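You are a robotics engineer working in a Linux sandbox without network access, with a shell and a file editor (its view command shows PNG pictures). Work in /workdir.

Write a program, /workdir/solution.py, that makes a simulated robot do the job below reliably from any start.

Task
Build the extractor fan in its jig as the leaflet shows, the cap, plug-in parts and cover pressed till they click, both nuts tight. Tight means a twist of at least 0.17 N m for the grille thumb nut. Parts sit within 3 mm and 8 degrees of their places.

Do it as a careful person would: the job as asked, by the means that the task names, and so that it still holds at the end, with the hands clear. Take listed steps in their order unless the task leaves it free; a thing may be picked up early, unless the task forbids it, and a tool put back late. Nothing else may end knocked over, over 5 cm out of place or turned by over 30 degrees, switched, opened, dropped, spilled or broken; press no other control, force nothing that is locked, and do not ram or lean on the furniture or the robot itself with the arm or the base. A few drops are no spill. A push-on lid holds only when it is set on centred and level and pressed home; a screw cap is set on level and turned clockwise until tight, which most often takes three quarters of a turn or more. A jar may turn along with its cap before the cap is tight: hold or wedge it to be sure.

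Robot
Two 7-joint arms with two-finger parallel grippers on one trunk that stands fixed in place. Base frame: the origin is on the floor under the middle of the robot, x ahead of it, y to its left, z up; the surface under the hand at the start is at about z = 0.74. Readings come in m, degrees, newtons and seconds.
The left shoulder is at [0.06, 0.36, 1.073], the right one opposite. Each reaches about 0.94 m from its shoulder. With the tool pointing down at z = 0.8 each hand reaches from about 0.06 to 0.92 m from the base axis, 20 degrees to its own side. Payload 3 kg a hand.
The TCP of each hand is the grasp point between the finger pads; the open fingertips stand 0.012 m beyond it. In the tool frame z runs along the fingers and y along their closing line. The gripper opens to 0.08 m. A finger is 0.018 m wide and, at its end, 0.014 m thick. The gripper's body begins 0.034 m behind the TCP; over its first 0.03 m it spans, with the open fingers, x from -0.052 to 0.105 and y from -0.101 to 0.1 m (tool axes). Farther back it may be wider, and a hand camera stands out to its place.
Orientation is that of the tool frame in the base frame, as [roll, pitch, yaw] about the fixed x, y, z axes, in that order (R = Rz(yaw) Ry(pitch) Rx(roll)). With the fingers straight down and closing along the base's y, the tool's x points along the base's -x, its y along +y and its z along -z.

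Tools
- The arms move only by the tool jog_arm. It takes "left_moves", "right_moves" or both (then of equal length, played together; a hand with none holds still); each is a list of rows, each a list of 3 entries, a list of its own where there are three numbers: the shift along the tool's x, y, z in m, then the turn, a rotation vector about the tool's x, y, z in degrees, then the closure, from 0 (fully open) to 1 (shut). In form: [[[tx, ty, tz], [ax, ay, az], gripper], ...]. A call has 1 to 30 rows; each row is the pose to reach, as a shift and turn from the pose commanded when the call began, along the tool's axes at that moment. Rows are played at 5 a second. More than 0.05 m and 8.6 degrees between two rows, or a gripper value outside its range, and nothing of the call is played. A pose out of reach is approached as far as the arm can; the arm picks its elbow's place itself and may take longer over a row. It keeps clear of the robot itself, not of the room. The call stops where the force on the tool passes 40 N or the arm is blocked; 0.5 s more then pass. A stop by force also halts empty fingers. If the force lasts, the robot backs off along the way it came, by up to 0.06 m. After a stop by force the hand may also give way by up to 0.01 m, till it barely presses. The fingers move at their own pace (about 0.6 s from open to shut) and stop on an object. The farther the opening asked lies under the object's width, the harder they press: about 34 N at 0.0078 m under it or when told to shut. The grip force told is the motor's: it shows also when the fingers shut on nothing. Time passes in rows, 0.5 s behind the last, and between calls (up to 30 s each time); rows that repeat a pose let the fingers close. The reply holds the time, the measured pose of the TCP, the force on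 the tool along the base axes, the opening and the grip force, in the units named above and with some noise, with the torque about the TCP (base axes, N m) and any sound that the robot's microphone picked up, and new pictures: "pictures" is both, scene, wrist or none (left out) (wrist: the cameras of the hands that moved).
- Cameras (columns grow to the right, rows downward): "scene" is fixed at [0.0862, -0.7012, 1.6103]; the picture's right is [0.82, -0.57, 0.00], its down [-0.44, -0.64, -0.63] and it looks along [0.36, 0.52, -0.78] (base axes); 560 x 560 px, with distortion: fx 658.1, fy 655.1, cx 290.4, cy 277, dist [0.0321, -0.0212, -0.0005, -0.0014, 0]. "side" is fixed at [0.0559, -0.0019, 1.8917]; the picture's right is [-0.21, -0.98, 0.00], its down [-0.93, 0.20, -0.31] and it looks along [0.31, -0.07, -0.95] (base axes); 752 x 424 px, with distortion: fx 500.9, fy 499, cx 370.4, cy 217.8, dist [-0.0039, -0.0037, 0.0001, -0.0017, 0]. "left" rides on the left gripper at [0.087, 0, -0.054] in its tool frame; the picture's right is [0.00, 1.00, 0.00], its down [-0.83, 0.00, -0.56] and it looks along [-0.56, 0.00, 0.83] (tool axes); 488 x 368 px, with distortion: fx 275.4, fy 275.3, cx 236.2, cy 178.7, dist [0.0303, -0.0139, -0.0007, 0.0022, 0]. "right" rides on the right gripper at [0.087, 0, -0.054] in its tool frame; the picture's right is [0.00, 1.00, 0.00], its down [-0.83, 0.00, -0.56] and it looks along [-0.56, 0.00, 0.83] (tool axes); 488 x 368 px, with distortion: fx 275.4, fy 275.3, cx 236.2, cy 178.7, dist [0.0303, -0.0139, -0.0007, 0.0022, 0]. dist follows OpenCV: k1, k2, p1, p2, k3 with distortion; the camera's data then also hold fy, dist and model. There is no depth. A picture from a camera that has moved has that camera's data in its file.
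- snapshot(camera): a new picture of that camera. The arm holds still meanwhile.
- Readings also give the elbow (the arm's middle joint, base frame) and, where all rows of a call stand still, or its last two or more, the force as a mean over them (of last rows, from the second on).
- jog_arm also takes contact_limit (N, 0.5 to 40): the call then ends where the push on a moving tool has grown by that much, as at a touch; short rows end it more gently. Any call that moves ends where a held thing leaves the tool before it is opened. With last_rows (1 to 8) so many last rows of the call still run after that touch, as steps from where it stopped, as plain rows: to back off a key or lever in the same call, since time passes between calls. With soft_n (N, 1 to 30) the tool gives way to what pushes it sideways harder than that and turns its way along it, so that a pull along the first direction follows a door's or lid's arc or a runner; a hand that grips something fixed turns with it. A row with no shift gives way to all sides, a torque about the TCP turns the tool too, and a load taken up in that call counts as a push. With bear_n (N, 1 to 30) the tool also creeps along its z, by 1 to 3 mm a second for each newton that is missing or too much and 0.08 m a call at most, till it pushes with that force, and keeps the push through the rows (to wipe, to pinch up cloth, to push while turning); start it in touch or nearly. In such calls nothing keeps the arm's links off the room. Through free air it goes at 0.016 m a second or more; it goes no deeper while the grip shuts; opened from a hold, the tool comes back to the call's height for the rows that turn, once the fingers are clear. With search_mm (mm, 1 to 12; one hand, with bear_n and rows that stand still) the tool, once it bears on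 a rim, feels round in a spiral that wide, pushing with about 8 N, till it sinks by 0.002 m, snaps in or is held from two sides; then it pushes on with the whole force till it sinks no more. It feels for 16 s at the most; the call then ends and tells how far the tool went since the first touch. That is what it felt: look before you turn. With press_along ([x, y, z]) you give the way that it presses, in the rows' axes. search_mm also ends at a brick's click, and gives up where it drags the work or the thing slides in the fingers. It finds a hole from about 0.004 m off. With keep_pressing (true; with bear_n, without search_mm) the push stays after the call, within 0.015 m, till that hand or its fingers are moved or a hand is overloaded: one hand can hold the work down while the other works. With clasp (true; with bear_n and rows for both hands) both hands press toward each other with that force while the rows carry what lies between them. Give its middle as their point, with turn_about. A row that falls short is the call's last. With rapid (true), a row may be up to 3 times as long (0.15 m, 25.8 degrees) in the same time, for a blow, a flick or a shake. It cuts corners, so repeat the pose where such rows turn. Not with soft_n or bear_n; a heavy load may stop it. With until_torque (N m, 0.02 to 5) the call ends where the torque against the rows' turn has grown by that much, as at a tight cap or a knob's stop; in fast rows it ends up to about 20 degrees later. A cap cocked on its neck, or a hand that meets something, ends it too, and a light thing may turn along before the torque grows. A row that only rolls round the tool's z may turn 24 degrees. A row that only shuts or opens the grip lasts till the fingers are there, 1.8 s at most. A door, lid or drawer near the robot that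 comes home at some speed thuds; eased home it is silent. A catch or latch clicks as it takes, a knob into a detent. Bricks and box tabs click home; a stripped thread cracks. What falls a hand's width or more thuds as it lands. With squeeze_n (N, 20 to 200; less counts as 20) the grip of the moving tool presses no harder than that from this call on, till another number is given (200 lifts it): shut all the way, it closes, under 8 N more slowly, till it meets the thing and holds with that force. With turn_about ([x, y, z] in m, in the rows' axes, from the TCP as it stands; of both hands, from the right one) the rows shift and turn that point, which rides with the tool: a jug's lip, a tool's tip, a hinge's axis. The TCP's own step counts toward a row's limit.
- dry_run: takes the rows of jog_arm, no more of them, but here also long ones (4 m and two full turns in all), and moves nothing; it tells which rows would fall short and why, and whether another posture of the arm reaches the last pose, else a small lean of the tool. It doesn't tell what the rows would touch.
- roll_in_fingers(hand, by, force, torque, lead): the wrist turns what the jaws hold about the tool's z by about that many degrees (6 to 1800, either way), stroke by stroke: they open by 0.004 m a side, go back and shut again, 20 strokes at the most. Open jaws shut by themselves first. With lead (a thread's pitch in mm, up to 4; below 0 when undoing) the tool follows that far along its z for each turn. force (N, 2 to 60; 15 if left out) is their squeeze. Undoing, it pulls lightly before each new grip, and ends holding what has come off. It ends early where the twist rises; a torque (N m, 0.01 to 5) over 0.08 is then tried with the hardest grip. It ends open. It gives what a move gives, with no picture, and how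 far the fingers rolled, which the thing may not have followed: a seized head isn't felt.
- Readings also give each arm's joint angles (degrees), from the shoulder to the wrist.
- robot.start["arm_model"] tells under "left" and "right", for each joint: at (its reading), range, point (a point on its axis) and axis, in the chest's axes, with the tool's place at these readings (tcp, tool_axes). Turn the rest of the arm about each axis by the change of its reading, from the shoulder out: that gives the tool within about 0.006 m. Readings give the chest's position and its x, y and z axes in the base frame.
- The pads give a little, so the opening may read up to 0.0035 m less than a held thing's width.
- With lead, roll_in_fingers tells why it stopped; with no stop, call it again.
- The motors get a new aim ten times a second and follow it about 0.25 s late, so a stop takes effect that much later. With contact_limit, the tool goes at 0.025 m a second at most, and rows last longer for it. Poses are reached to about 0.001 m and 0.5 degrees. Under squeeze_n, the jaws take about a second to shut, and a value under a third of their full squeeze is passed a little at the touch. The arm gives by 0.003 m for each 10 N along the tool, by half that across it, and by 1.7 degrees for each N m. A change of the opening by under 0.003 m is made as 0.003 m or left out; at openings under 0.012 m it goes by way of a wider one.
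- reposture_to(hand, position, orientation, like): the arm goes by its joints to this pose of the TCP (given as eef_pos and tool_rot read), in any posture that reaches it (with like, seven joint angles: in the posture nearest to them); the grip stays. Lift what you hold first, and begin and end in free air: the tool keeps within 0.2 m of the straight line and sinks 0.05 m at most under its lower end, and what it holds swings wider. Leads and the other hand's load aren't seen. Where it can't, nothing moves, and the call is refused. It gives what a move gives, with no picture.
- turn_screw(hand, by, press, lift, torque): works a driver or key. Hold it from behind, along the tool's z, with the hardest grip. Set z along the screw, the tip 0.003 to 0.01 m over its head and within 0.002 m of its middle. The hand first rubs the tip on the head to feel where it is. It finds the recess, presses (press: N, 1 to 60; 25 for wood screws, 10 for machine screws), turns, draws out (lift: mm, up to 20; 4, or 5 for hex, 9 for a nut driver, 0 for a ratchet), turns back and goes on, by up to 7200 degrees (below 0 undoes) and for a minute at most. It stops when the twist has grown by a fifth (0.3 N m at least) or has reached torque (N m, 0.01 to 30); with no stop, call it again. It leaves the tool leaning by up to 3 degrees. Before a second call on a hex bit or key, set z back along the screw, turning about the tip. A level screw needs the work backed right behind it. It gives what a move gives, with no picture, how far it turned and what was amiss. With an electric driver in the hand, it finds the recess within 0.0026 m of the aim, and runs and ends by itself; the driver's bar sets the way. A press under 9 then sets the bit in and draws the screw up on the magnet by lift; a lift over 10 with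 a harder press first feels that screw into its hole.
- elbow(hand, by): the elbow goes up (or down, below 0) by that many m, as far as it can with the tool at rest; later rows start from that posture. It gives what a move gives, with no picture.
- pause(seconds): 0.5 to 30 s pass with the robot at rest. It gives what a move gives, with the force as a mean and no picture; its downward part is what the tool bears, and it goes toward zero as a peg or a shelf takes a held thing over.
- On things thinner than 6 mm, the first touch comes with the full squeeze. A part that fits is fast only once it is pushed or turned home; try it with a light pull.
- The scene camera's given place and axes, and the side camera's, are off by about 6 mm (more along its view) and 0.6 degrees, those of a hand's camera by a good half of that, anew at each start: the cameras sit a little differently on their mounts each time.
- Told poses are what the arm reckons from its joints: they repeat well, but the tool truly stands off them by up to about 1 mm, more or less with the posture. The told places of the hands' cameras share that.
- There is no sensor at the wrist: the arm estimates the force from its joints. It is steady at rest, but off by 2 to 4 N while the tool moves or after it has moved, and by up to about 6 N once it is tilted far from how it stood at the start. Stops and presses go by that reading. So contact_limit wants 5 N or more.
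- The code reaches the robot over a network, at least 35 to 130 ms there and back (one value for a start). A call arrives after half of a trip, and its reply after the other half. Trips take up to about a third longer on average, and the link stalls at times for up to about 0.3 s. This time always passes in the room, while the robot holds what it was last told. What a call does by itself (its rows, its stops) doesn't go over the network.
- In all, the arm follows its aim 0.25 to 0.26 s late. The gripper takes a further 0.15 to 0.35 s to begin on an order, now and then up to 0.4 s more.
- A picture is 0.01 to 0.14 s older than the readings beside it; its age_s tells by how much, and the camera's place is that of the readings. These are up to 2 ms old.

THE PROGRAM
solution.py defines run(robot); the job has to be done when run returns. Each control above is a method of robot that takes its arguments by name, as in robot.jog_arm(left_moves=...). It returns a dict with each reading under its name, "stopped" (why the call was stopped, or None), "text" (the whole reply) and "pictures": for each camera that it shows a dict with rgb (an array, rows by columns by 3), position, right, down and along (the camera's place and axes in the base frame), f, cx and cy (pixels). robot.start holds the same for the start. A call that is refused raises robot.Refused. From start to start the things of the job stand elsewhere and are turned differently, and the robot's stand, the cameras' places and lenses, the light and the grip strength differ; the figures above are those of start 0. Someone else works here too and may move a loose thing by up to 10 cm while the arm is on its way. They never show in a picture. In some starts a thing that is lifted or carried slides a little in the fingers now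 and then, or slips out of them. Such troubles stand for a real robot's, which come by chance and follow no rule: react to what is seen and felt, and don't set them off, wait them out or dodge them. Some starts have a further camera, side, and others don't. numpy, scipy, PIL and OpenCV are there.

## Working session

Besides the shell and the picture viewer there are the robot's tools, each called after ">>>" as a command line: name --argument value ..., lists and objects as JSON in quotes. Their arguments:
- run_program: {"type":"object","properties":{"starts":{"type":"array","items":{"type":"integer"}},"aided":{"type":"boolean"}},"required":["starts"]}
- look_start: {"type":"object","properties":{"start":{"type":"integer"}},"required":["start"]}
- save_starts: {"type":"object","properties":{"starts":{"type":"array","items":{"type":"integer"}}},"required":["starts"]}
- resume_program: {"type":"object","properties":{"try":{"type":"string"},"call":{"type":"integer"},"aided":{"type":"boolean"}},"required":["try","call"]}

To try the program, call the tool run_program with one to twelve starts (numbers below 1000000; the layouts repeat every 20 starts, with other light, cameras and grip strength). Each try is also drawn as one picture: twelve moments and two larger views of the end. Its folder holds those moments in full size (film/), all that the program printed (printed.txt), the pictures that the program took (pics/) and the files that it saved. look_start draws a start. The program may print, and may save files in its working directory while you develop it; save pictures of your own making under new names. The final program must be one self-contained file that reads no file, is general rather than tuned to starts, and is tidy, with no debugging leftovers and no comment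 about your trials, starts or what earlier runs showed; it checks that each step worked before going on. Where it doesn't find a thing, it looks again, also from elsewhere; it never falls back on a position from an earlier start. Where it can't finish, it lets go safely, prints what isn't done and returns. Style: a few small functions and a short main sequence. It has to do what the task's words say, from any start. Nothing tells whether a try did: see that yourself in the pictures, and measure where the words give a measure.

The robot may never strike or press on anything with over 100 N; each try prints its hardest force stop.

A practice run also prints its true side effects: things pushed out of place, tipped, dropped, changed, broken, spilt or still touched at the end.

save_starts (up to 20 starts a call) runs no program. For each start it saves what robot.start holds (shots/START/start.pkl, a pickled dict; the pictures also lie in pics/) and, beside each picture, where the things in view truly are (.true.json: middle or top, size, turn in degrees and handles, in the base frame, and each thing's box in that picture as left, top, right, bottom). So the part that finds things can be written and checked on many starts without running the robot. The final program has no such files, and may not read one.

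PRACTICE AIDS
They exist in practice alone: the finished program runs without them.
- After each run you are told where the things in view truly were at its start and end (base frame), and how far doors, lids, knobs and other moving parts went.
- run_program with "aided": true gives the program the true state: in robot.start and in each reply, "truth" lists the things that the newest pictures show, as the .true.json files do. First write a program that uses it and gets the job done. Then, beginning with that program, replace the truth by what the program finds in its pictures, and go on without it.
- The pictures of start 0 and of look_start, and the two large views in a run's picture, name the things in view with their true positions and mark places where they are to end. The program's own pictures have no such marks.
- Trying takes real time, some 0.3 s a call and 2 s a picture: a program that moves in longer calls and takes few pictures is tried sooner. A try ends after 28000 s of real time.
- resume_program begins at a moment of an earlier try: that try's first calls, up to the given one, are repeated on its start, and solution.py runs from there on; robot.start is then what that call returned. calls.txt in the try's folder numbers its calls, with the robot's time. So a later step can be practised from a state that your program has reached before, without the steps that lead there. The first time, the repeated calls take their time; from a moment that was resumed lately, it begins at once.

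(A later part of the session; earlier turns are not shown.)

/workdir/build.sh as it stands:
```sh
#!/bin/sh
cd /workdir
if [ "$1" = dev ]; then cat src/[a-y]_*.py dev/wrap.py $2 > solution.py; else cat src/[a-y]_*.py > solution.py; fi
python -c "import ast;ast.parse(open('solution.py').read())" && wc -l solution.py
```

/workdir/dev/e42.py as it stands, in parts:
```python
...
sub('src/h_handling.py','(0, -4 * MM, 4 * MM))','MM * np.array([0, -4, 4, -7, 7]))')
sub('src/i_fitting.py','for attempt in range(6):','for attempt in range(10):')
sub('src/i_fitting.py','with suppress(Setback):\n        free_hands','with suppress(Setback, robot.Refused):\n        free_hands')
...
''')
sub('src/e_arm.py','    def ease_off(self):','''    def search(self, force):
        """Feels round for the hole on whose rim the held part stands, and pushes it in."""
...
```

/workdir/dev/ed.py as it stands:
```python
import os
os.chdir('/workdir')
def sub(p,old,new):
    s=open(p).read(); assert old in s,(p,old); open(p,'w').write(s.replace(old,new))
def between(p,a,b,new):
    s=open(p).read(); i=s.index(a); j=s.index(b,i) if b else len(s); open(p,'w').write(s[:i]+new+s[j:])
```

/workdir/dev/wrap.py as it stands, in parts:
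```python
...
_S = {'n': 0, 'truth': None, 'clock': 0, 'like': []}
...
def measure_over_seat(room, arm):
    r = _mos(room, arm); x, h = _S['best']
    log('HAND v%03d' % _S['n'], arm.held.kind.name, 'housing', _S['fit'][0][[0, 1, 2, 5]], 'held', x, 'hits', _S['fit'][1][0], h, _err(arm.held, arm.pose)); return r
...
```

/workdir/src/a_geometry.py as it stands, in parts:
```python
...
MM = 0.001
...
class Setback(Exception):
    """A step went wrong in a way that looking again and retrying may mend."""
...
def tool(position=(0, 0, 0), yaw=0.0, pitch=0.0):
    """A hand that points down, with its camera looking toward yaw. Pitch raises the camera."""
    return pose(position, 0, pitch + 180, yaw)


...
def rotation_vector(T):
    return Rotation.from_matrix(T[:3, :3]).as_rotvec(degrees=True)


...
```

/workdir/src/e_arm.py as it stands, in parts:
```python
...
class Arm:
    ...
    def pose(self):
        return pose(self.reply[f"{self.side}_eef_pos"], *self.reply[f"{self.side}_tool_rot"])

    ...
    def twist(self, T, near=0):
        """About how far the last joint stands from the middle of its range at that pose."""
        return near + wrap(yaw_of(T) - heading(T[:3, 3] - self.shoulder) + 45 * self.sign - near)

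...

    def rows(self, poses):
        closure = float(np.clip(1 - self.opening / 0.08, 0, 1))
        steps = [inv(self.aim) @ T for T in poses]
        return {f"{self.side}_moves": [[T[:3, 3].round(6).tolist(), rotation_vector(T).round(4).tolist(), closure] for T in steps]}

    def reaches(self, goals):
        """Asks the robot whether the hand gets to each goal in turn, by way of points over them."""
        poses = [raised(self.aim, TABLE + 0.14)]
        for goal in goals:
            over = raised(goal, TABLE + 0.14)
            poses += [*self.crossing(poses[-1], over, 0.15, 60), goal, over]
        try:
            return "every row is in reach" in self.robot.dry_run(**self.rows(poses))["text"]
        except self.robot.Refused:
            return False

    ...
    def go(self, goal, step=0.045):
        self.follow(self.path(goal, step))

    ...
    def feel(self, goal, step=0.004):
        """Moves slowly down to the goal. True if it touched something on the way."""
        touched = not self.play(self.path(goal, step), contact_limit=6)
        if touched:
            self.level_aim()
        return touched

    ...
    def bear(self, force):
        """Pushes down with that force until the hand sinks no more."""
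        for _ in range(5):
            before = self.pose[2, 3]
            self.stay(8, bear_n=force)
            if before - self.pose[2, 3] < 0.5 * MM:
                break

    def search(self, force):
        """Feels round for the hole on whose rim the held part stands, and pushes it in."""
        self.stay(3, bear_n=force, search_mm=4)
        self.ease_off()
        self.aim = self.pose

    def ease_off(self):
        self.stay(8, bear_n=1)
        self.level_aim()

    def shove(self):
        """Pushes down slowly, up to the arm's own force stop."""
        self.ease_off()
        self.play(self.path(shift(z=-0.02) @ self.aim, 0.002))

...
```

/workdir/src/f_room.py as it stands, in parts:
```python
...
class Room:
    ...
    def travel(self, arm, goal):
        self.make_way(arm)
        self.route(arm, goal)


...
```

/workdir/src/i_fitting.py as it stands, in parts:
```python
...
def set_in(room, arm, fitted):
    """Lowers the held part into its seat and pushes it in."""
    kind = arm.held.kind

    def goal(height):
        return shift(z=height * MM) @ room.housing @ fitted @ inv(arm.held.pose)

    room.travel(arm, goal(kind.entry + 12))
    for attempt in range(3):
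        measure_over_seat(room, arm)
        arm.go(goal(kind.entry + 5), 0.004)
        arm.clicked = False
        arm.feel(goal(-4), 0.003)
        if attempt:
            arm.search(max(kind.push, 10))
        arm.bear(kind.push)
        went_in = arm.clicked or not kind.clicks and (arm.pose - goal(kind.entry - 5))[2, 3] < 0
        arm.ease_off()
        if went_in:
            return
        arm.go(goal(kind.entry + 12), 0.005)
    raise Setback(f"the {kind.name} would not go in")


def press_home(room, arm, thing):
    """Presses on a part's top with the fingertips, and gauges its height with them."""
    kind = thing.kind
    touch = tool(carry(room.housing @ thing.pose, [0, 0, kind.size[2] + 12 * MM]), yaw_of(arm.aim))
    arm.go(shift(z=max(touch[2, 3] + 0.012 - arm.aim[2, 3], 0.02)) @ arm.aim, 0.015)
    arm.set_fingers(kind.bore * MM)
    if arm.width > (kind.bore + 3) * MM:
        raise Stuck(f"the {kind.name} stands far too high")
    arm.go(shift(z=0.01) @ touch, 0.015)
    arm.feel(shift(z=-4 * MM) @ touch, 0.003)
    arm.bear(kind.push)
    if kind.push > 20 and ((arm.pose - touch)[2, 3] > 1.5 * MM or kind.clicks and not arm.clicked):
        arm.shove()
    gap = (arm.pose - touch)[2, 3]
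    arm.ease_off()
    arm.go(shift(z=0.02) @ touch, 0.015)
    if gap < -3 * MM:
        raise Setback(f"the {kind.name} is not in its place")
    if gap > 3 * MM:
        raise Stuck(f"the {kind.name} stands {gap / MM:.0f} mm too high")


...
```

```bash
cd /workdir && cat > dev/e43.py <<'EOF'
from ed import *
between('src/e_arm.py','    def rows(self','    def reaches','''    def rows(self, poses):
        """The poses as the robot takes them. Their rotation vectors run on beyond a half turn."""
        rows, turn = [], np.zeros(3)
        for T in inv(self.aim) @ np.array(poses):
            short = rotation_vector(T)
            turn = min(short, short * (1 - 360 / (norm(short) + 1e-9)), key=lambda v: norm(v - turn))
            rows.append([T[:3, 3].round(6).tolist(), turn.round(4).tolist(), float(np.clip(1 - self.opening / 0.08, 0, 1))])
        return {f"{self.side}_moves": rows}

''')
between('src/i_fitting.py','    room.travel(arm, goal(kind.entry + 12))','    raise Setback(f"the {kind.name} would','''    def entered():
        return arm.pose[2, 3] < goal(kind.entry - 5)[2, 3]

    room.travel(arm, goal(kind.entry + 12))
    for attempt in range(3):
        measure_over_seat(room, arm)
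        arm.go(goal(kind.entry + 5), 0.004)
        arm.clicked = False
        arm.feel(goal(-4), 0.003)
        if not entered():
            arm.search(max(kind.push, 10))
        arm.bear(kind.push)
        if kind.clicks and not arm.clicked and attempt:
            arm.shove()
        went_in = arm.clicked if kind.clicks else entered()
        arm.ease_off()
        if went_in:
            return
        arm.go(goal(kind.entry + 12), 0.005)
''')
sub('src/i_fitting.py','if kind.push > 20 and ((arm.pose - touch)[2, 3] > 1.5 * MM or kind.clicks and not arm.clicked):','if kind.push > 20 and (arm.pose - touch)[2, 3] > 1.5 * MM:')
EOF
cd dev && python e43.py && cd .. && cat > dev/x5.py <<'EOF'


def run(robot):
    room = Room(robot); arm = room.arms[0]
    arm.go(tool((0.6, -0.44, 0.95), 120))
    print(arm.joints, arm.twist(arm.pose))
    for yaw in (-30, -55, -65, -90, -110, -130):
        for pitch in (0, -30, 52):
            g = tool((0.6, -0.44, 0.8), yaw, pitch)
            print(yaw, pitch, round(arm.twist(g)), arm.reaches([g]), _S['dry'][:120])
    print(arm.reaches([tool((0.6, -0.44, 0.8), -100), tool((0.6, -0.04, 0.85), 180)]), _S['dry'][:120])
    print(arm.reaches([tool((0.5, -0.5, 0.8), -100), tool((0.6, -0.04, 0.85), 0)]), _S['dry'][:120])
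EOF
./build.sh dev dev/x5.py
```

```text
1457 solution.py
```

>>> run_program --starts '[133]' --aided true

```text
start 133: the program ran to its end; ended at 6 s after 21 calls; force stops 0; side effects: none; picture: runs/029_start133/film.png
truly, at the start (base frame, m): fan motor middle [0.548, 0.112, 0.775], turned 54.0 degrees; fan impeller middle [0.421, 0.385, 0.753], turned -145.0 degrees; capacitor middle [0.309, -0.387, 0.753], turned -130.0 degrees; grille spacer middle [0.403, -0.309, 0.755], turned -169.0 degrees; grille spacer middle [0.311, -0.073, 0.755], turned -144.0 degrees; fan grille middle [0.584, 0.301, 0.749], turned -161.0 degrees; shaft cap middle [0.516, 0.193, 0.747], turned -154.0 degrees; timer module middle [0.609, -0.299, 0.748], turned -5.0 degrees; damp sensor middle [0.602, -0.216, 0.748], turned 53.0 degrees; terminal block middle [0.424, -0.221, 0.747], turned -118.0 degrees; wiring cover middle [0.416, -0.39, 0.756], turned -63.0 degrees; grille thumb nut middle [0.557, -0.315, 0.747], turned -4.0 degrees; grille thumb nut middle [0.614, -0.153, 0.747], turned 76.0 degrees; fan housing middle [0.495, -0.05, 0.807], turned -90.0 degrees; extractor fan leaflet middle [0.768, -0.117, 0.873], turned -92.0 degrees
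truly, at the end (base frame, m): fan motor middle [0.548, 0.112, 0.775], turned 54.0 degrees; fan impeller middle [0.421, 0.385, 0.753], turned -145.0 degrees; capacitor middle [0.309, -0.387, 0.753], turned -130.0 degrees; grille spacer middle [0.403, -0.309, 0.755], turned -169.0 degrees; grille spacer middle [0.311, -0.073, 0.755], turned -144.0 degrees; fan grille middle [0.584, 0.301, 0.749], turned -161.0 degrees; shaft cap middle [0.516, 0.193, 0.747], turned -154.0 degrees; timer module middle [0.609, -0.299, 0.748], turned -5.0 degrees; damp sensor middle [0.602, -0.216, 0.748], turned 53.0 degrees; terminal block middle [0.424, -0.221, 0.747], turned -118.0 degrees; wiring cover middle [0.416, -0.39, 0.756], turned -63.0 degrees; grille thumb nut middle [0.557, -0.315, 0.747], turned -4.0 degrees; grille thumb nut middle [0.614, -0.153, 0.747], turned 76.0 degrees; extractor fan leaflet middle [0.768, -0.117, 0.873], turned -92.0 degrees; fan housing middle [0.495, -0.05, 0.807], turned -90.0 degrees
[-4.8, 8.8, -3.7, 126.8, 0.8, 44.5, -129.4] 83.69309557920212
-30 0 -67 True every row is in reach
-30 -30 -67 True every row is in reach
-30 52 -67 True every row is in reach
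-55 0 -92 True every row is in reach
-55 -30 -92 True every row is in reach
-55 52 -92 True every row is in reach
-65 0 -102 True every row is in reach
-65 -30 -102 True every row is in reach
-65 52 -102 True every row is in reach
-90 0 -127 True every row is in reach
-90 -30 -127 True every row is in reach
-90 52 -127 True every row is in reach
-110 0 -147 True every row is in reach
-110 -30 -147 True every row is in reach
-110 52 -147 True every row is in reach
-130 0 -167 True every row is in reach
-130 -30 -167 True every row is in reach
-130 52 -167 True every row is in reach
True every row is in reach
True every row is in reach
```

```bash
cd /workdir && ./build.sh dev
```

```text
1445 solution.py
```

>>> run_program --starts '[136,137,138,139,140,141,142,143,144,145,146,147]' --aided true

```text
start 136: the program ran to its end; ended at 1233 s after 528 calls; force stops 0; side effects: none; picture: runs/030_start136/film.png
truly, at the start (base frame, m): fan motor middle [0.496, 0.163, 0.775], turned 9.0 degrees; fan impeller middle [0.594, 0.343, 0.753], turned -6.0 degrees; capacitor middle [0.567, -0.28, 0.753], turned 170.0 degrees; grille spacer middle [0.432, -0.306, 0.755], turned 74.0 degrees; grille spacer middle [0.401, -0.103, 0.755], turned 35.0 degrees; fan grille middle [0.746, 0.379, 0.749], turned 112.0 degrees; shaft cap middle [0.43, 0.088, 0.747], turned 176.0 degrees; timer module middle [0.582, -0.364, 0.748], turned -78.0 degrees; damp sensor middle [0.443, -0.191, 0.748], turned -121.0 degrees; terminal block middle [0.464, -0.103, 0.747], turned 31.0 degrees; wiring cover middle [0.811, -0.353, 0.756], turned 150.0 degrees; grille thumb nut middle [0.707, -0.084, 0.747], turned 137.0 degrees; grille thumb nut middle [0.627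, -0.231, 0.747], turned 157.0 degrees; fan housing middle [0.595, 0.0, 0.807], turned -90.0 degrees
truly, at the end (base frame, m): fan motor middle [0.595, 0.025, 0.797], turned -80.0 degrees; fan impeller middle [0.596, 0.024, 0.81], turned -3.0 degrees; capacitor middle [0.608, -0.069, 0.826], turned 169.0 degrees; grille spacer middle [0.547, 0.074, 0.828], turned 89.0 degrees; grille spacer middle [0.644, -0.024, 0.828], turned 126.0 degrees; fan grille middle [0.595, 0.025, 0.852], turned 89.0 degrees; shaft cap middle [0.595, 0.025, 0.83], turned 174.0 degrees; timer module middle [0.549, -0.068, 0.825], turned -91.0 degrees; damp sensor middle [0.578, -0.069, 0.825], turned 0.0 degrees; terminal block middle [0.639, -0.069, 0.825], turned -91.0 degrees; wiring cover middle [0.594, -0.069, 0.829], turned 90.0 degrees; grille thumb nut middle [0.547, 0.075, 0.855], turned -143.0 degrees; grille thumb nut middle [0.644, -0.025, 0.855], turned -170.0 degrees

start 137: the program ran to its end; ended at 1134 s after 495 calls; force stops 0; side effects: none; picture: runs/030_start137/film.png
truly, at the start (base frame, m): fan motor middle [0.663, 0.098, 0.775], turned -39.0 degrees; fan impeller middle [0.434, 0.27, 0.753], turned 167.0 degrees; capacitor middle [0.58, -0.254, 0.753], turned 147.0 degrees; grille spacer middle [0.422, -0.251, 0.755], turned 47.0 degrees; grille spacer middle [0.66, -0.264, 0.755], turned -168.0 degrees; fan grille middle [0.622, 0.275, 0.749], turned 89.0 degrees; shaft cap middle [0.497, 0.127, 0.747], turned 7.0 degrees; timer module middle [0.567, -0.334, 0.748], turned 136.0 degrees; damp sensor middle [0.402, -0.438, 0.748], turned 72.0 degrees; terminal block middle [0.528, -0.447, 0.747], turned -44.0 degrees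; wiring cover middle [0.62, -0.435, 0.756], turned -44.0 degrees; grille thumb nut middle [0.356, -0.072, 0.747], turned -14.0 degrees; grille thumb nut middle [0.443, -0.334, 0.747], turned -146.0 degrees; fan housing middle [0.545, -0.05, 0.807], turned -90.0 degrees
truly, at the end (base frame, m): fan motor middle [0.544, -0.025, 0.797], turned -56.0 degrees; fan impeller middle [0.545, -0.025, 0.81], turned 45.0 degrees; capacitor middle [0.558, -0.119, 0.826], turned 87.0 degrees; grille spacer middle [0.496, 0.025, 0.828], turned -35.0 degrees; grille spacer middle [0.594, -0.074, 0.828], turned -80.0 degrees; fan grille middle [0.545, -0.025, 0.852], turned 90.0 degrees; shaft cap middle [0.544, -0.025, 0.83], turned 111.0 degrees; timer module middle [0.499, -0.119, 0.825], turned -90.0 degrees; damp sensor middle [0.528, -0.119, 0.825], turned 91.0 degrees; terminal block middle [0.589, -0.119, 0.825], turned -90.0 degrees; wiring cover middle [0.544, -0.119, 0.829], turned -90.0 degrees; grille thumb nut middle [0.593, -0.074, 0.855], turned 67.0 degrees; grille thumb nut middle [0.496, 0.024, 0.855], turned -49.0 degrees

start 138: the program ran to its end; ended at 1322 s after 514 calls; force stops 0; side effects: none; picture: runs/030_start138/film.png
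truly, at the start (base frame, m): fan motor middle [0.426, 0.259, 0.775], turned 114.0 degrees; fan impeller middle [0.374, 0.393, 0.753], turned 59.0 degrees; capacitor middle [0.301, -0.242, 0.753], turned -85.0 degrees; grille spacer middle [0.581, -0.097, 0.755], turned 141.0 degrees; grille spacer middle [0.395, -0.417, 0.755], turned 108.0 degrees; fan grille middle [0.57, 0.425, 0.749], turned 84.0 degrees; shaft cap middle [0.631, 0.226, 0.747], turned 111.0 degrees; timer module middle [0.353, 0.089, 0.748], turned -72.0 degrees; damp sensor middle [0.534, -0.25, 0.748], turned 151.0 degrees; terminal block middle [0.662, -0.112, 0.747], turned -127.0 degrees; wiring cover middle [0.429, -0.335, 0.756], turned -96.0 degrees; grille thumb nut middle [0.629, -0.051, 0.747], turned -71.0 degrees; grille thumb nut middle [0.353, -0.139, 0.747], turned -84.0 degrees; fan housing middle [0.495, 0.05, 0.807], turned -90.0 degrees; extractor fan leaflet middle [0.806, 0.168, 0.873], turned -101.0 degrees
truly, at the end (base frame, m): fan motor middle [0.496, 0.075, 0.797], turned 58.0 degrees; fan impeller middle [0.497, 0.075, 0.81], turned -3.0 degrees; capacitor middle [0.508, -0.019, 0.826], turned -83.0 degrees; grille spacer middle [0.544, 0.026, 0.828], turned -114.0 degrees; grille spacer middle [0.447, 0.125, 0.828], turned 135.0 degrees; fan grille middle [0.495, 0.076, 0.852], turned 89.0 degrees; shaft cap middle [0.496, 0.075, 0.83], turned 112.0 degrees; timer module middle [0.449, -0.019, 0.825], turned 89.0 degrees; damp sensor middle [0.478, -0.019, 0.825], turned 178.0 degrees; terminal block middle [0.539, -0.019, 0.825], turned 89.0 degrees; wiring cover middle [0.494, -0.019, 0.829], turned 90.0 degrees; grille thumb nut middle [0.544, 0.026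, 0.855], turned -150.0 degrees; grille thumb nut middle [0.447, 0.125, 0.855], turned 171.0 degrees

start 139: the program ran to its end; ended at 973 s after 467 calls; force stops 0; side effects: none; picture: runs/030_start139/film.png
truly, at the start (base frame, m): fan motor middle [0.685, 0.222, 0.775], turned 50.0 degrees; fan impeller middle [0.598, 0.356, 0.753], turned -128.0 degrees; capacitor middle [0.527, -0.193, 0.753], turned 174.0 degrees; grille spacer middle [0.808, -0.079, 0.755], turned -149.0 degrees; grille spacer middle [0.511, -0.12, 0.755], turned 142.0 degrees; fan grille middle [0.808, 0.381, 0.749], turned -9.0 degrees; shaft cap middle [0.458, 0.0, 0.747], turned -55.0 degrees; timer module middle [0.577, -0.33, 0.748], turned -140.0 degrees; damp sensor middle [0.468, -0.363, 0.748], turned -103.0 degrees; terminal block middle [0.582, -0.136, 0.747], turned -166.0 degrees; wiring cover middle [0.707, -0.174, 0.756], turned 27.0 degrees; grille thumb nut middle [0.504, -0.284, 0.747], turned 80.0 degrees; grille thumb nut middle [0.596, -0.391, 0.747], turned -63.0 degrees; fan housing middle [0.645, 0.05, 0.807], turned -90.0 degrees
truly, at the end (base frame, m): fan motor middle [0.645, 0.076, 0.797], turned -11.0 degrees; fan impeller middle [0.645, 0.075, 0.81], turned -133.0 degrees; capacitor middle [0.527, -0.193, 0.753], turned 174.0 degrees; grille spacer middle [0.808, -0.079, 0.755], turned -149.0 degrees; grille spacer middle [0.511, -0.12, 0.755], turned 142.0 degrees; fan grille middle [0.808, 0.381, 0.749], turned -9.0 degrees; shaft cap middle [0.645, 0.076, 0.83], turned -55.0 degrees; timer module middle [0.577, -0.33, 0.748], turned -140.0 degrees; damp sensor middle [-0.103, 0.206, 0.054], turned 138.0 degrees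; terminal block middle [0.582, -0.136, 0.747], turned -166.0 degrees; wiring cover middle [0.707, -0.174, 0.756], turned 27.0 degrees; grille thumb nut middle [0.504, -0.284, 0.747], turned 80.0 degrees; grille thumb nut middle [0.596, -0.391, 0.747], turned -63.0 degrees
Trying again: the damp sensor is not where it was.
Trying again: the damp sensor slipped out of the fingers.
Trying again: the damp sensor was not found.
Trying again: the damp sensor was not found.
Trying again: the damp sensor was not found.
Trying again: the damp sensor was not found.
Trying again: the damp sensor was not found.
Trying again: the damp sensor was not found.
Trying again: the damp sensor was not found.
Trying again: the damp sensor was not found.
Stopped: the damp sensor was not found. Not fitted: damp sensor, timer module, terminal block, capacitor, wiring cover, spacer, spacer, grille, thumb nut, thumb nut.

start 140: the program ran to its end; ended at 1462 s after 577 calls; force stops 0; side effects: none; picture: runs/030_start140/film.png
truly, at the start (base frame, m): fan motor middle [0.355, 0.134, 0.775], turned 116.0 degrees; fan impeller middle [0.375, 0.336, 0.753], turned -141.0 degrees; capacitor middle [0.632, -0.143, 0.753], turned -119.0 degrees; grille spacer middle [0.303, -0.117, 0.755], turned -3.0 degrees; grille spacer middle [0.57, -0.196, 0.755], turned 55.0 degrees; fan grille middle [0.556, 0.337, 0.749], turned -54.0 degrees; shaft cap middle [0.341, 0.199, 0.747], turned 57.0 degrees; timer module middle [0.652, -0.037, 0.748], turned 90.0 degrees; damp sensor middle [0.37, -0.09, 0.748], turned -136.0 degrees; terminal block middle [0.437, -0.427, 0.747], turned 168.0 degrees; wiring cover middle [0.609, -0.407, 0.756], turned 69.0 degrees; grille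 thumb nut middle [0.482, -0.241, 0.747], turned -77.0 degrees; grille thumb nut middle [0.339, -0.185, 0.747], turned 18.0 degrees; fan housing middle [0.495, -0.05, 0.807], turned -90.0 degrees; extractor fan leaflet middle [0.799, -0.172, 0.873], turned -90.0 degrees
truly, at the end (base frame, m): fan motor middle [0.495, -0.025, 0.797], turned 116.0 degrees; fan impeller middle [0.495, -0.025, 0.81], turned -135.0 degrees; capacitor middle [0.508, -0.119, 0.826], turned 104.0 degrees; grille spacer middle [0.447, 0.025, 0.828], turned -91.0 degrees; grille spacer middle [0.544, -0.075, 0.828], turned 114.0 degrees; fan grille middle [0.495, -0.025, 0.852], turned -91.0 degrees; shaft cap middle [0.495, -0.025, 0.83], turned 57.0 degrees; timer module middle [0.449, -0.119, 0.825], turned -91.0 degrees; damp sensor middle [0.478, -0.119, 0.825], turned -180.0 degrees; terminal block middle [0.539, -0.12, 0.825], turned 89.0 degrees; wiring cover middle [0.494, -0.119, 0.829], turned -91.0 degrees; grille thumb nut middle [0.544, -0.075, 0.855], turned -75.0 degrees; grille thumb nut middle [0.447, 0.024, 0.855], turned -87.0 degrees
Trying again: the terminal block is not where it was.

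start 141: the program ran to its end; ended at 1264 s after 557 calls; force stops 0; side effects: none; picture: runs/030_start141/film.png
truly, at the start (base frame, m): fan motor middle [0.448, 0.178, 0.775], turned 66.0 degrees; fan impeller middle [0.514, 0.332, 0.753], turned -25.0 degrees; capacitor middle [0.52, -0.308, 0.753], turned 145.0 degrees; grille spacer middle [0.399, -0.236, 0.755], turned -48.0 degrees; grille spacer middle [0.551, -0.237, 0.755], turned -151.0 degrees; fan grille middle [0.772, 0.249, 0.749], turned 28.0 degrees; shaft cap middle [0.581, 0.216, 0.747], turned -22.0 degrees; timer module middle [0.403, 0.055, 0.748], turned -4.0 degrees; damp sensor middle [0.723, -0.296, 0.748], turned 66.0 degrees; terminal block middle [0.595, -0.258, 0.747], turned 62.0 degrees; wiring cover middle [0.739, -0.013, 0.756], turned -160.0 degrees; grille thumb nut middle [0.433, -0.096, 0.747], turned -106.0 degrees; grille thumb nut middle [0.611, -0.204, 0.747], turned -39.0 degrees; fan housing middle [0.595, -0.05, 0.807], turned -90.0 degrees
truly, at the end (base frame, m): fan motor middle [0.596, -0.025, 0.797], turned 66.0 degrees; fan impeller middle [0.596, -0.025, 0.81], turned -24.0 degrees; capacitor middle [0.61, -0.119, 0.826], turned 144.0 degrees; grille spacer middle [0.547, 0.024, 0.828], turned -135.0 degrees; grille spacer middle [0.645, -0.074, 0.828], turned -119.0 degrees; fan grille middle [0.596, -0.025, 0.852], turned 90.0 degrees; shaft cap middle [0.596, -0.025, 0.83], turned -21.0 degrees; timer module middle [0.55, -0.119, 0.825], turned -91.0 degrees; damp sensor middle [0.579, -0.119, 0.825], turned -179.0 degrees; terminal block middle [0.64, -0.119, 0.825], turned 90.0 degrees; wiring cover middle [0.595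, -0.119, 0.829], turned 90.0 degrees; grille thumb nut middle [0.547, 0.024, 0.855], turned -27.0 degrees; grille thumb nut middle [0.644, -0.074, 0.855], turned 11.0 degrees

start 142: the program ran to its end; ended at 1413 s after 580 calls; force stops 0; side effects: none; picture: runs/030_start142/film.png
truly, at the start (base frame, m): fan motor middle [0.339, 0.156, 0.775], turned -42.0 degrees; fan impeller middle [0.355, 0.336, 0.753], turned -21.0 degrees; capacitor middle [0.452, -0.122, 0.753], turned 130.0 degrees; grille spacer middle [0.378, -0.091, 0.755], turned -44.0 degrees; grille spacer middle [0.447, -0.33, 0.755], turned -22.0 degrees; fan grille middle [0.501, 0.283, 0.749], turned -175.0 degrees; shaft cap middle [0.682, -0.057, 0.747], turned -164.0 degrees; timer module middle [0.299, -0.262, 0.748], turned 79.0 degrees; damp sensor middle [0.409, -0.166, 0.748], turned 107.0 degrees; terminal block middle [0.353, 0.056, 0.747], turned -30.0 degrees; wiring cover middle [0.615, -0.158, 0.756], turned -10.0 degrees; grille thumb nut middle [0.527, -0.113, 0.747], turned -5.0 degrees; grille thumb nut middle [0.327, -0.176, 0.747], turned 168.0 degrees; fan housing middle [0.495, 0.05, 0.807], turned -90.0 degrees; extractor fan leaflet middle [0.829, 0.083, 0.873], turned -90.0 degrees
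truly, at the end (base frame, m): fan motor middle [0.496, 0.075, 0.797], turned -41.0 degrees; fan impeller middle [0.496, 0.075, 0.81], turned -63.0 degrees; capacitor middle [0.508, -0.019, 0.826], turned 83.0 degrees; grille spacer middle [0.544, 0.026, 0.828], turned 31.0 degrees; grille spacer middle [0.447, 0.125, 0.828], turned -4.0 degrees; fan grille middle [0.496, 0.075, 0.852], turned 89.0 degrees; shaft cap middle [0.496, 0.075, 0.83], turned -179.0 degrees; timer module middle [0.449, -0.019, 0.825], turned 91.0 degrees; damp sensor middle [0.478, -0.019, 0.825], turned 92.0 degrees; terminal block middle [0.539, -0.02, 0.825], turned -89.0 degrees; wiring cover middle [0.494, -0.019, 0.829], turned -91.0 degrees; grille thumb nut middle [0.544, 0.025, 0.855], turned 37.0 degrees; grille thumb nut middle [0.447, 0.124, 0.855], turned -96.0 degrees
Trying again: the motor is not where it was.

start 143: the program ran to its end; ended at 1439 s after 633 calls; force stops 0; side effects: none; picture: runs/030_start143/film.png
truly, at the start (base frame, m): fan motor middle [0.321, -0.015, 0.775], turned 95.0 degrees; fan impeller middle [0.294, 0.433, 0.753], turned 19.0 degrees; capacitor middle [0.557, -0.041, 0.753], turned 53.0 degrees; grille spacer middle [0.302, 0.088, 0.755], turned 26.0 degrees; grille spacer middle [0.274, 0.041, 0.755], turned 104.0 degrees; fan grille middle [0.53, 0.386, 0.749], turned -99.0 degrees; shaft cap middle [0.586, 0.188, 0.747], turned 42.0 degrees; timer module middle [0.374, -0.177, 0.748], turned 136.0 degrees; damp sensor middle [0.431, -0.243, 0.748], turned 73.0 degrees; terminal block middle [0.512, -0.056, 0.747], turned 61.0 degrees; wiring cover middle [0.483, -0.152, 0.756], turned -98.0 degrees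; grille thumb nut middle [0.394, -0.084, 0.747], turned 98.0 degrees; grille thumb nut middle [0.62, 0.019, 0.747], turned 100.0 degrees; extractor fan leaflet middle [0.757, -0.003, 0.873], turned -88.0 degrees; fan housing middle [0.445, 0.1, 0.807], turned -90.0 degrees
truly, at the end (base frame, m): fan motor middle [0.446, 0.125, 0.797], turned 94.0 degrees; fan impeller middle [0.447, 0.125, 0.81], turned 16.0 degrees; capacitor middle [0.459, 0.031, 0.826], turned -53.0 degrees; grille spacer middle [0.494, 0.075, 0.828], turned 116.0 degrees; grille spacer middle [0.397, 0.174, 0.828], turned -167.0 degrees; fan grille middle [0.446, 0.125, 0.852], turned -91.0 degrees; shaft cap middle [0.446, 0.125, 0.83], turned -174.0 degrees; timer module middle [0.399, 0.031, 0.825], turned 89.0 degrees; damp sensor middle [0.428, 0.031, 0.825], turned 180.0 degrees; terminal block middle [0.489, 0.03, 0.825], turned 88.0 degrees; wiring cover middle [0.444, 0.031, 0.829], turned 89.0 degrees; grille thumb nut middle [0.397, 0.174, 0.855], turned 80.0 degrees; grille thumb nut middle [0.494, 0.075, 0.855], turned 168.0 degrees
Trying again: the terminal block slipped out of the fingers.
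Trying again: the wiring cover is not where it was.
Trying again: the grille slipped out of the fingers.

start 144: the program ran to its end; ended at 1411 s after 601 calls; force stops 1, the hardest at 42 N; side effects: none; picture: runs/030_start144/film.png
truly, at the start (base frame, m): fan motor middle [0.48, 0.142, 0.775], turned 40.0 degrees; fan impeller middle [0.472, 0.285, 0.753], turned 157.0 degrees; capacitor middle [0.778, -0.139, 0.753], turned 149.0 degrees; grille spacer middle [0.62, -0.18, 0.755], turned -180.0 degrees; grille spacer middle [0.522, -0.053, 0.755], turned -108.0 degrees; fan grille middle [0.548, 0.494, 0.749], turned -114.0 degrees; shaft cap middle [0.623, 0.289, 0.747], turned -159.0 degrees; timer module middle [0.46, -0.107, 0.748], turned 26.0 degrees; damp sensor middle [0.722, -0.172, 0.748], turned -60.0 degrees; terminal block middle [0.653, -0.218, 0.747], turned -10.0 degrees; wiring cover middle [0.64, -0.094, 0.756], turned -40.0 degrees; grille thumb nut middle [0.739, -0.077, 0.747], turned -10.0 degrees; grille thumb nut middle [0.459, -0.044, 0.747], turned 29.0 degrees; fan housing middle [0.645, 0.1, 0.807], turned -90.0 degrees
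truly, at the end (base frame, m): fan motor middle [0.644, 0.125, 0.797], turned 35.0 degrees; fan impeller middle [0.644, 0.125, 0.81], turned 152.0 degrees; capacitor middle [0.66, 0.031, 0.826], turned 103.0 degrees; grille spacer middle [0.596, 0.174, 0.828], turned -90.0 degrees; grille spacer middle [0.694, 0.076, 0.828], turned 147.0 degrees; fan grille middle [0.641, 0.121, 0.852], turned -94.0 degrees; shaft cap middle [0.644, 0.125, 0.83], turned -46.0 degrees; timer module middle [0.601, 0.03, 0.825], turned 91.0 degrees; damp sensor middle [0.63, 0.031, 0.825], turned 92.0 degrees; terminal block middle [0.691, 0.031, 0.825], turned -89.0 degrees; wiring cover middle [0.646, 0.031, 0.829], turned -89.0 degrees; grille thumb nut middle [0.694, 0.076, 0.855], turned -28.0 degrees; grille thumb nut middle [0.596, 0.173, 0.855], turned -72.0 degrees
Trying again: the shaft cap would not go in.
Trying again: the damp sensor is not where it was.

start 145: the program ran to its end; ended at 1216 s after 524 calls; force stops 0; side effects: none; picture: runs/030_start145/film.png
truly, at the start (base frame, m): fan motor middle [0.347, 0.196, 0.775], turned 166.0 degrees; fan impeller middle [0.544, 0.338, 0.753], turned -30.0 degrees; capacitor middle [0.335, -0.048, 0.753], turned -106.0 degrees; grille spacer middle [0.513, -0.201, 0.755], turned -70.0 degrees; grille spacer middle [0.662, -0.031, 0.755], turned 10.0 degrees; fan grille middle [0.715, 0.358, 0.749], turned 10.0 degrees; shaft cap middle [0.484, 0.244, 0.747], turned 167.0 degrees; timer module middle [0.363, 0.025, 0.748], turned 12.0 degrees; damp sensor middle [0.404, -0.364, 0.748], turned 58.0 degrees; terminal block middle [0.559, -0.258, 0.747], turned 83.0 degrees; wiring cover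 middle [0.513, -0.379, 0.756], turned 168.0 degrees; grille thumb nut middle [0.367, -0.096, 0.747], turned -145.0 degrees; grille thumb nut middle [0.44, -0.14, 0.747], turned 137.0 degrees; fan housing middle [0.495, 0.05, 0.807], turned -90.0 degrees; extractor fan leaflet middle [0.802, -0.023, 0.873], turned -91.0 degrees
truly, at the end (base frame, m): fan motor middle [0.496, 0.075, 0.797], turned 166.0 degrees; fan impeller middle [0.497, 0.074, 0.81], turned -31.0 degrees; capacitor middle [0.51, -0.019, 0.826], turned -106.0 degrees; grille spacer middle [0.447, 0.124, 0.828], turned 21.0 degrees; grille spacer middle [0.545, 0.026, 0.828], turned 69.0 degrees; fan grille middle [0.496, 0.075, 0.852], turned -90.0 degrees; shaft cap middle [0.496, 0.075, 0.83], turned -88.0 degrees; timer module middle [0.451, -0.019, 0.825], turned 91.0 degrees; damp sensor middle [0.48, -0.019, 0.825], turned -179.0 degrees; terminal block middle [0.541, -0.019, 0.825], turned 90.0 degrees; wiring cover middle [0.496, -0.019, 0.829], turned 90.0 degrees; grille thumb nut middle [0.447, 0.124, 0.855], turned -140.0 degrees; grille thumb nut middle [0.545, 0.026, 0.855], turned 174.0 degrees

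start 146: the program ran to its end; ended at 1231 s after 545 calls; force stops 0; side effects: none; picture: runs/030_start146/film.png
truly, at the start (base frame, m): fan motor middle [0.493, 0.297, 0.775], turned -128.0 degrees; fan impeller middle [0.652, 0.394, 0.753], turned -7.0 degrees; capacitor middle [0.743, 0.029, 0.753], turned 154.0 degrees; grille spacer middle [0.467, 0.101, 0.755], turned 128.0 degrees; grille spacer middle [0.381, -0.233, 0.755], turned -85.0 degrees; fan grille middle [0.711, 0.191, 0.749], turned 97.0 degrees; shaft cap middle [0.416, 0.097, 0.747], turned -91.0 degrees; timer module middle [0.573, -0.356, 0.748], turned 3.0 degrees; damp sensor middle [0.524, 0.193, 0.748], turned 89.0 degrees; terminal block middle [0.447, -0.075, 0.747], turned 61.0 degrees; wiring cover middle [0.787, -0.306, 0.756], turned 8.0 degrees; grille thumb nut middle [0.725, -0.157, 0.747], turned 144.0 degrees; grille thumb nut middle [0.44, -0.415, 0.747], turned -140.0 degrees; fan housing middle [0.595, 0.0, 0.807], turned -90.0 degrees
truly, at the end (base frame, m): fan motor middle [0.595, 0.025, 0.797], turned -126.0 degrees; fan impeller middle [0.595, 0.024, 0.81], turned -1.0 degrees; capacitor middle [0.608, -0.069, 0.826], turned -28.0 degrees; grille spacer middle [0.644, -0.024, 0.828], turned 78.0 degrees; grille spacer middle [0.547, 0.074, 0.828], turned -178.0 degrees; fan grille middle [0.595, 0.025, 0.852], turned 89.0 degrees; shaft cap middle [0.595, 0.025, 0.83], turned -92.0 degrees; timer module middle [0.549, -0.068, 0.825], turned -91.0 degrees; damp sensor middle [0.578, -0.069, 0.825], turned 90.0 degrees; terminal block middle [0.639, -0.069, 0.825], turned -89.0 degrees; wiring cover middle [0.594, -0.069, 0.829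], turned -91.0 degrees; grille thumb nut middle [0.644, -0.025, 0.855], turned -130.0 degrees; grille thumb nut middle [0.547, 0.075, 0.855], turned -37.0 degrees

start 147: the program ran to its end; ended at 1507 s after 674 calls; force stops 0; side effects: none; picture: runs/030_start147/film.png
truly, at the start (base frame, m): fan motor middle [0.277, -0.027, 0.775], turned -48.0 degrees; fan impeller middle [0.344, 0.371, 0.753], turned -151.0 degrees; capacitor middle [0.302, -0.339, 0.753], turned -113.0 degrees; grille spacer middle [0.351, -0.059, 0.755], turned -90.0 degrees; grille spacer middle [0.347, -0.165, 0.755], turned 38.0 degrees; fan grille middle [0.509, 0.313, 0.749], turned -88.0 degrees; shaft cap middle [0.289, 0.203, 0.747], turned -171.0 degrees; timer module middle [0.315, 0.053, 0.748], turned -45.0 degrees; damp sensor middle [0.584, -0.392, 0.748], turned -20.0 degrees; terminal block middle [0.393, -0.155, 0.747], turned 10.0 degrees; wiring cover middle [0.588, -0.152, 0.756], turned 64.0 degrees; grille thumb nut middle [0.314, -0.234, 0.747], turned 48.0 degrees; grille thumb nut middle [0.516, -0.281, 0.747], turned -37.0 degrees; extractor fan leaflet middle [0.762, 0.132, 0.873], turned -95.0 degrees; fan housing middle [0.495, 0.05, 0.807], turned -90.0 degrees
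truly, at the end (base frame, m): fan motor middle [0.495, 0.076, 0.797], turned -49.0 degrees; fan impeller middle [0.494, 0.076, 0.81], turned 169.0 degrees; capacitor middle [0.51, -0.019, 0.826], turned -60.0 degrees; grille spacer middle [0.545, 0.026, 0.828], turned 0.0 degrees; grille spacer middle [0.446, 0.123, 0.828], turned -48.0 degrees; fan grille middle [0.495, 0.075, 0.852], turned -90.0 degrees; shaft cap middle [0.495, 0.076, 0.83], turned -177.0 degrees; timer module middle [0.451, -0.019, 0.825], turned -91.0 degrees; damp sensor middle [0.48, -0.019, 0.825], turned 92.0 degrees; terminal block middle [0.541, -0.019, 0.825], turned -90.0 degrees; wiring cover middle [0.496, -0.019, 0.829], turned -90.0 degrees; grille thumb nut middle [0.446, 0.124, 0.855], turned 157.0 degrees; grille thumb nut middle [0.544, 0.027, 0.855], turned 45.0 degrees
Trying again: the timer module slipped out of the fingers.
Trying again: the timer module slipped out of the fingers.
Trying again: the capacitor slipped out of the fingers.
```

```bash
cd /workdir && n=$(grep -n "slipped" runs/030_start139/log.txt | head -1 | cut -d: -f1); sed -n "$((n-24)),$((n+1))p" runs/030_start139/log.txt | sed 's/F \[[^]]*\] miss \[[^]]*\]//' | cut -c1-260
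```

```text
 349.3    . l stay<view<look_over          [ 425.5  420.2 1072.2] [-179.8, -17.8, 179.7] w8.2  q [  1 -20  -8 137  -5  81  -5] 
 353.5    . l follow<route<look_over       [ 559.5  434.5 1072.4] [179.9, -18.0, 89.9] w8.2  q [ 15  -8 -18 128 -24  61 -80] 
 354.3    . l stay<view<look_over          [ 559.5  434.4 1072.4] [179.9, -17.9, 89.9] w8.2  q [ 15  -8 -18 128 -23  61 -81] 
 358.5    . l follow<route<look_over       [ 713.8  418.7 1072.7] [-179.7, -17.9, 1.0] w8.2  q [  14   11  -20  111    7   41 -189] 
 359.3    . l stay<view<look_over          [ 713.7  419.  1072.6] [-179.8, -17.8, 1.0] w8.2  q [  14   11  -20  111    7   42 -189] 
 361.3    . l follow<route<look_over       [ 713.9  138.7 1072. ] [-179.9, -18.1, 1.3] w8.2  q [  33   17  -14  102   -3   45 -157] 
 362.1    . l stay<view<look_over          [ 713.5  139.  1072.1] [179.9, -18.0, 1.2] w8.2  q [  33   17  -14  102   -3   45 -157] 
 362.1 STOCK 10 clutter [] [('grille', 0.808, 0.382, 1), ('wiring cover', 0.707, -0.174, 1), ('terminal block', 0.582, -0.135, 0), ('timer module', 0.577, -0.33, 0), ('damp sensor', 0.439, -0.298, 0), ('thumb nut', 0.595, -0.391, 1), ('thumb nut', 0.504, -0.28
 362.1 PART damp sensor
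 362.1 PLAN fetch 2 left [ 441.11 -289.21  756.5 ] twist -2 pitch -30 ease 1.00 bonus 0.00 
 375.1    . l follow<route<approach        [ 439.6 -289.6  896. ] [179.7, 30.1, 73.8] w26.1  q [ 54  40   4  92  37  33 -78] 
 376.3    . l follow<go<route              [ 440.1 -289.2  802.8] [179.9, 30.0, 73.8] w26.1  q [ 53  51   7  88  41  27 -84] 
 377.1    . l stay<view<sight              [ 440.  -289.   802.4] [179.9, 29.9, 73.8] w26.1  q [ 53  51   7  88  40  27 -84] 
 377.1 SIGHT v047 damp sensor like 0.31 n 13 hits [0.86 0.82] up 0 moved [ 0.33 -1.83] err [-0.1 -0.7  0. ] yaw -105.0 tilt 90
 377.1 LETTER v047 damp sensor up 0 1.850
 379.4    . l follow<go<take               [ 440.8 -290.5  781.3] [179.9, 29.9, 74.8] w26.1  q [ 53  54   7  86  41  26 -84] 
 381.0    . l feel<take<fetch              [ 441.2 -291.1  757.2] [179.9, 30.0, 74.8] w26.1  q [ 52  57   8  84  41  24 -85] 
 382.6    . l stay<set_fingers<take        [ 441.1 -291.   757.1] [179.9, 29.9, 74.8] w15.2  q [ 52  57   8  84  41  24 -85] 
 383.4    . l stay<view<measure_grip       [ 441.1 -291.   757.1] [179.9, 29.9, 74.8] w15.2  q [ 52  57   8  84  41  24 -85] 
 383.4 GRIP v048 damp sensor [-1.05 -0.    0.27] hit 0.93 err [-0.5 -1.5  0.5] yaw 158.0 tilt 90
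 383.4 PLAN set_down 486 left [510.14 279.56 763.87] twist 85 pitch 52 ease 1.00 bonus 0.00 
 385.3    . l follow<go<route              [ 440.5 -290.7  895.9] [179.9, 30.0, 74.8] w15.2  q [ 55  40   4  91  38  33 -78] 
 390.0    . l follow<route<set_down        [522.7 252.9 894.4] [179.9, 0.0, -157.9] w15.2  q [ 72  10 -58 142  15  34  24] 
 391.1    . l follow<route<set_down        [510.5 279.7 894.4] [179.9, -13.5, -149.9] w0.0  q [ 65  13 -56 137  25  50  20] heard: thud | stopped in row 3 (left hand): the held thing left the tool; the commanded pose is now the measured one
 391.1 SETBACK Setback the damp sensor slipped out of the fingers
 394.1    . l follow<route<park            [ 449.6  540.1 1099.7] [179.9, -0.1, -179.8] w0.0  q [ 42 -43 -56 135 -36  76   5] heard: thud
```

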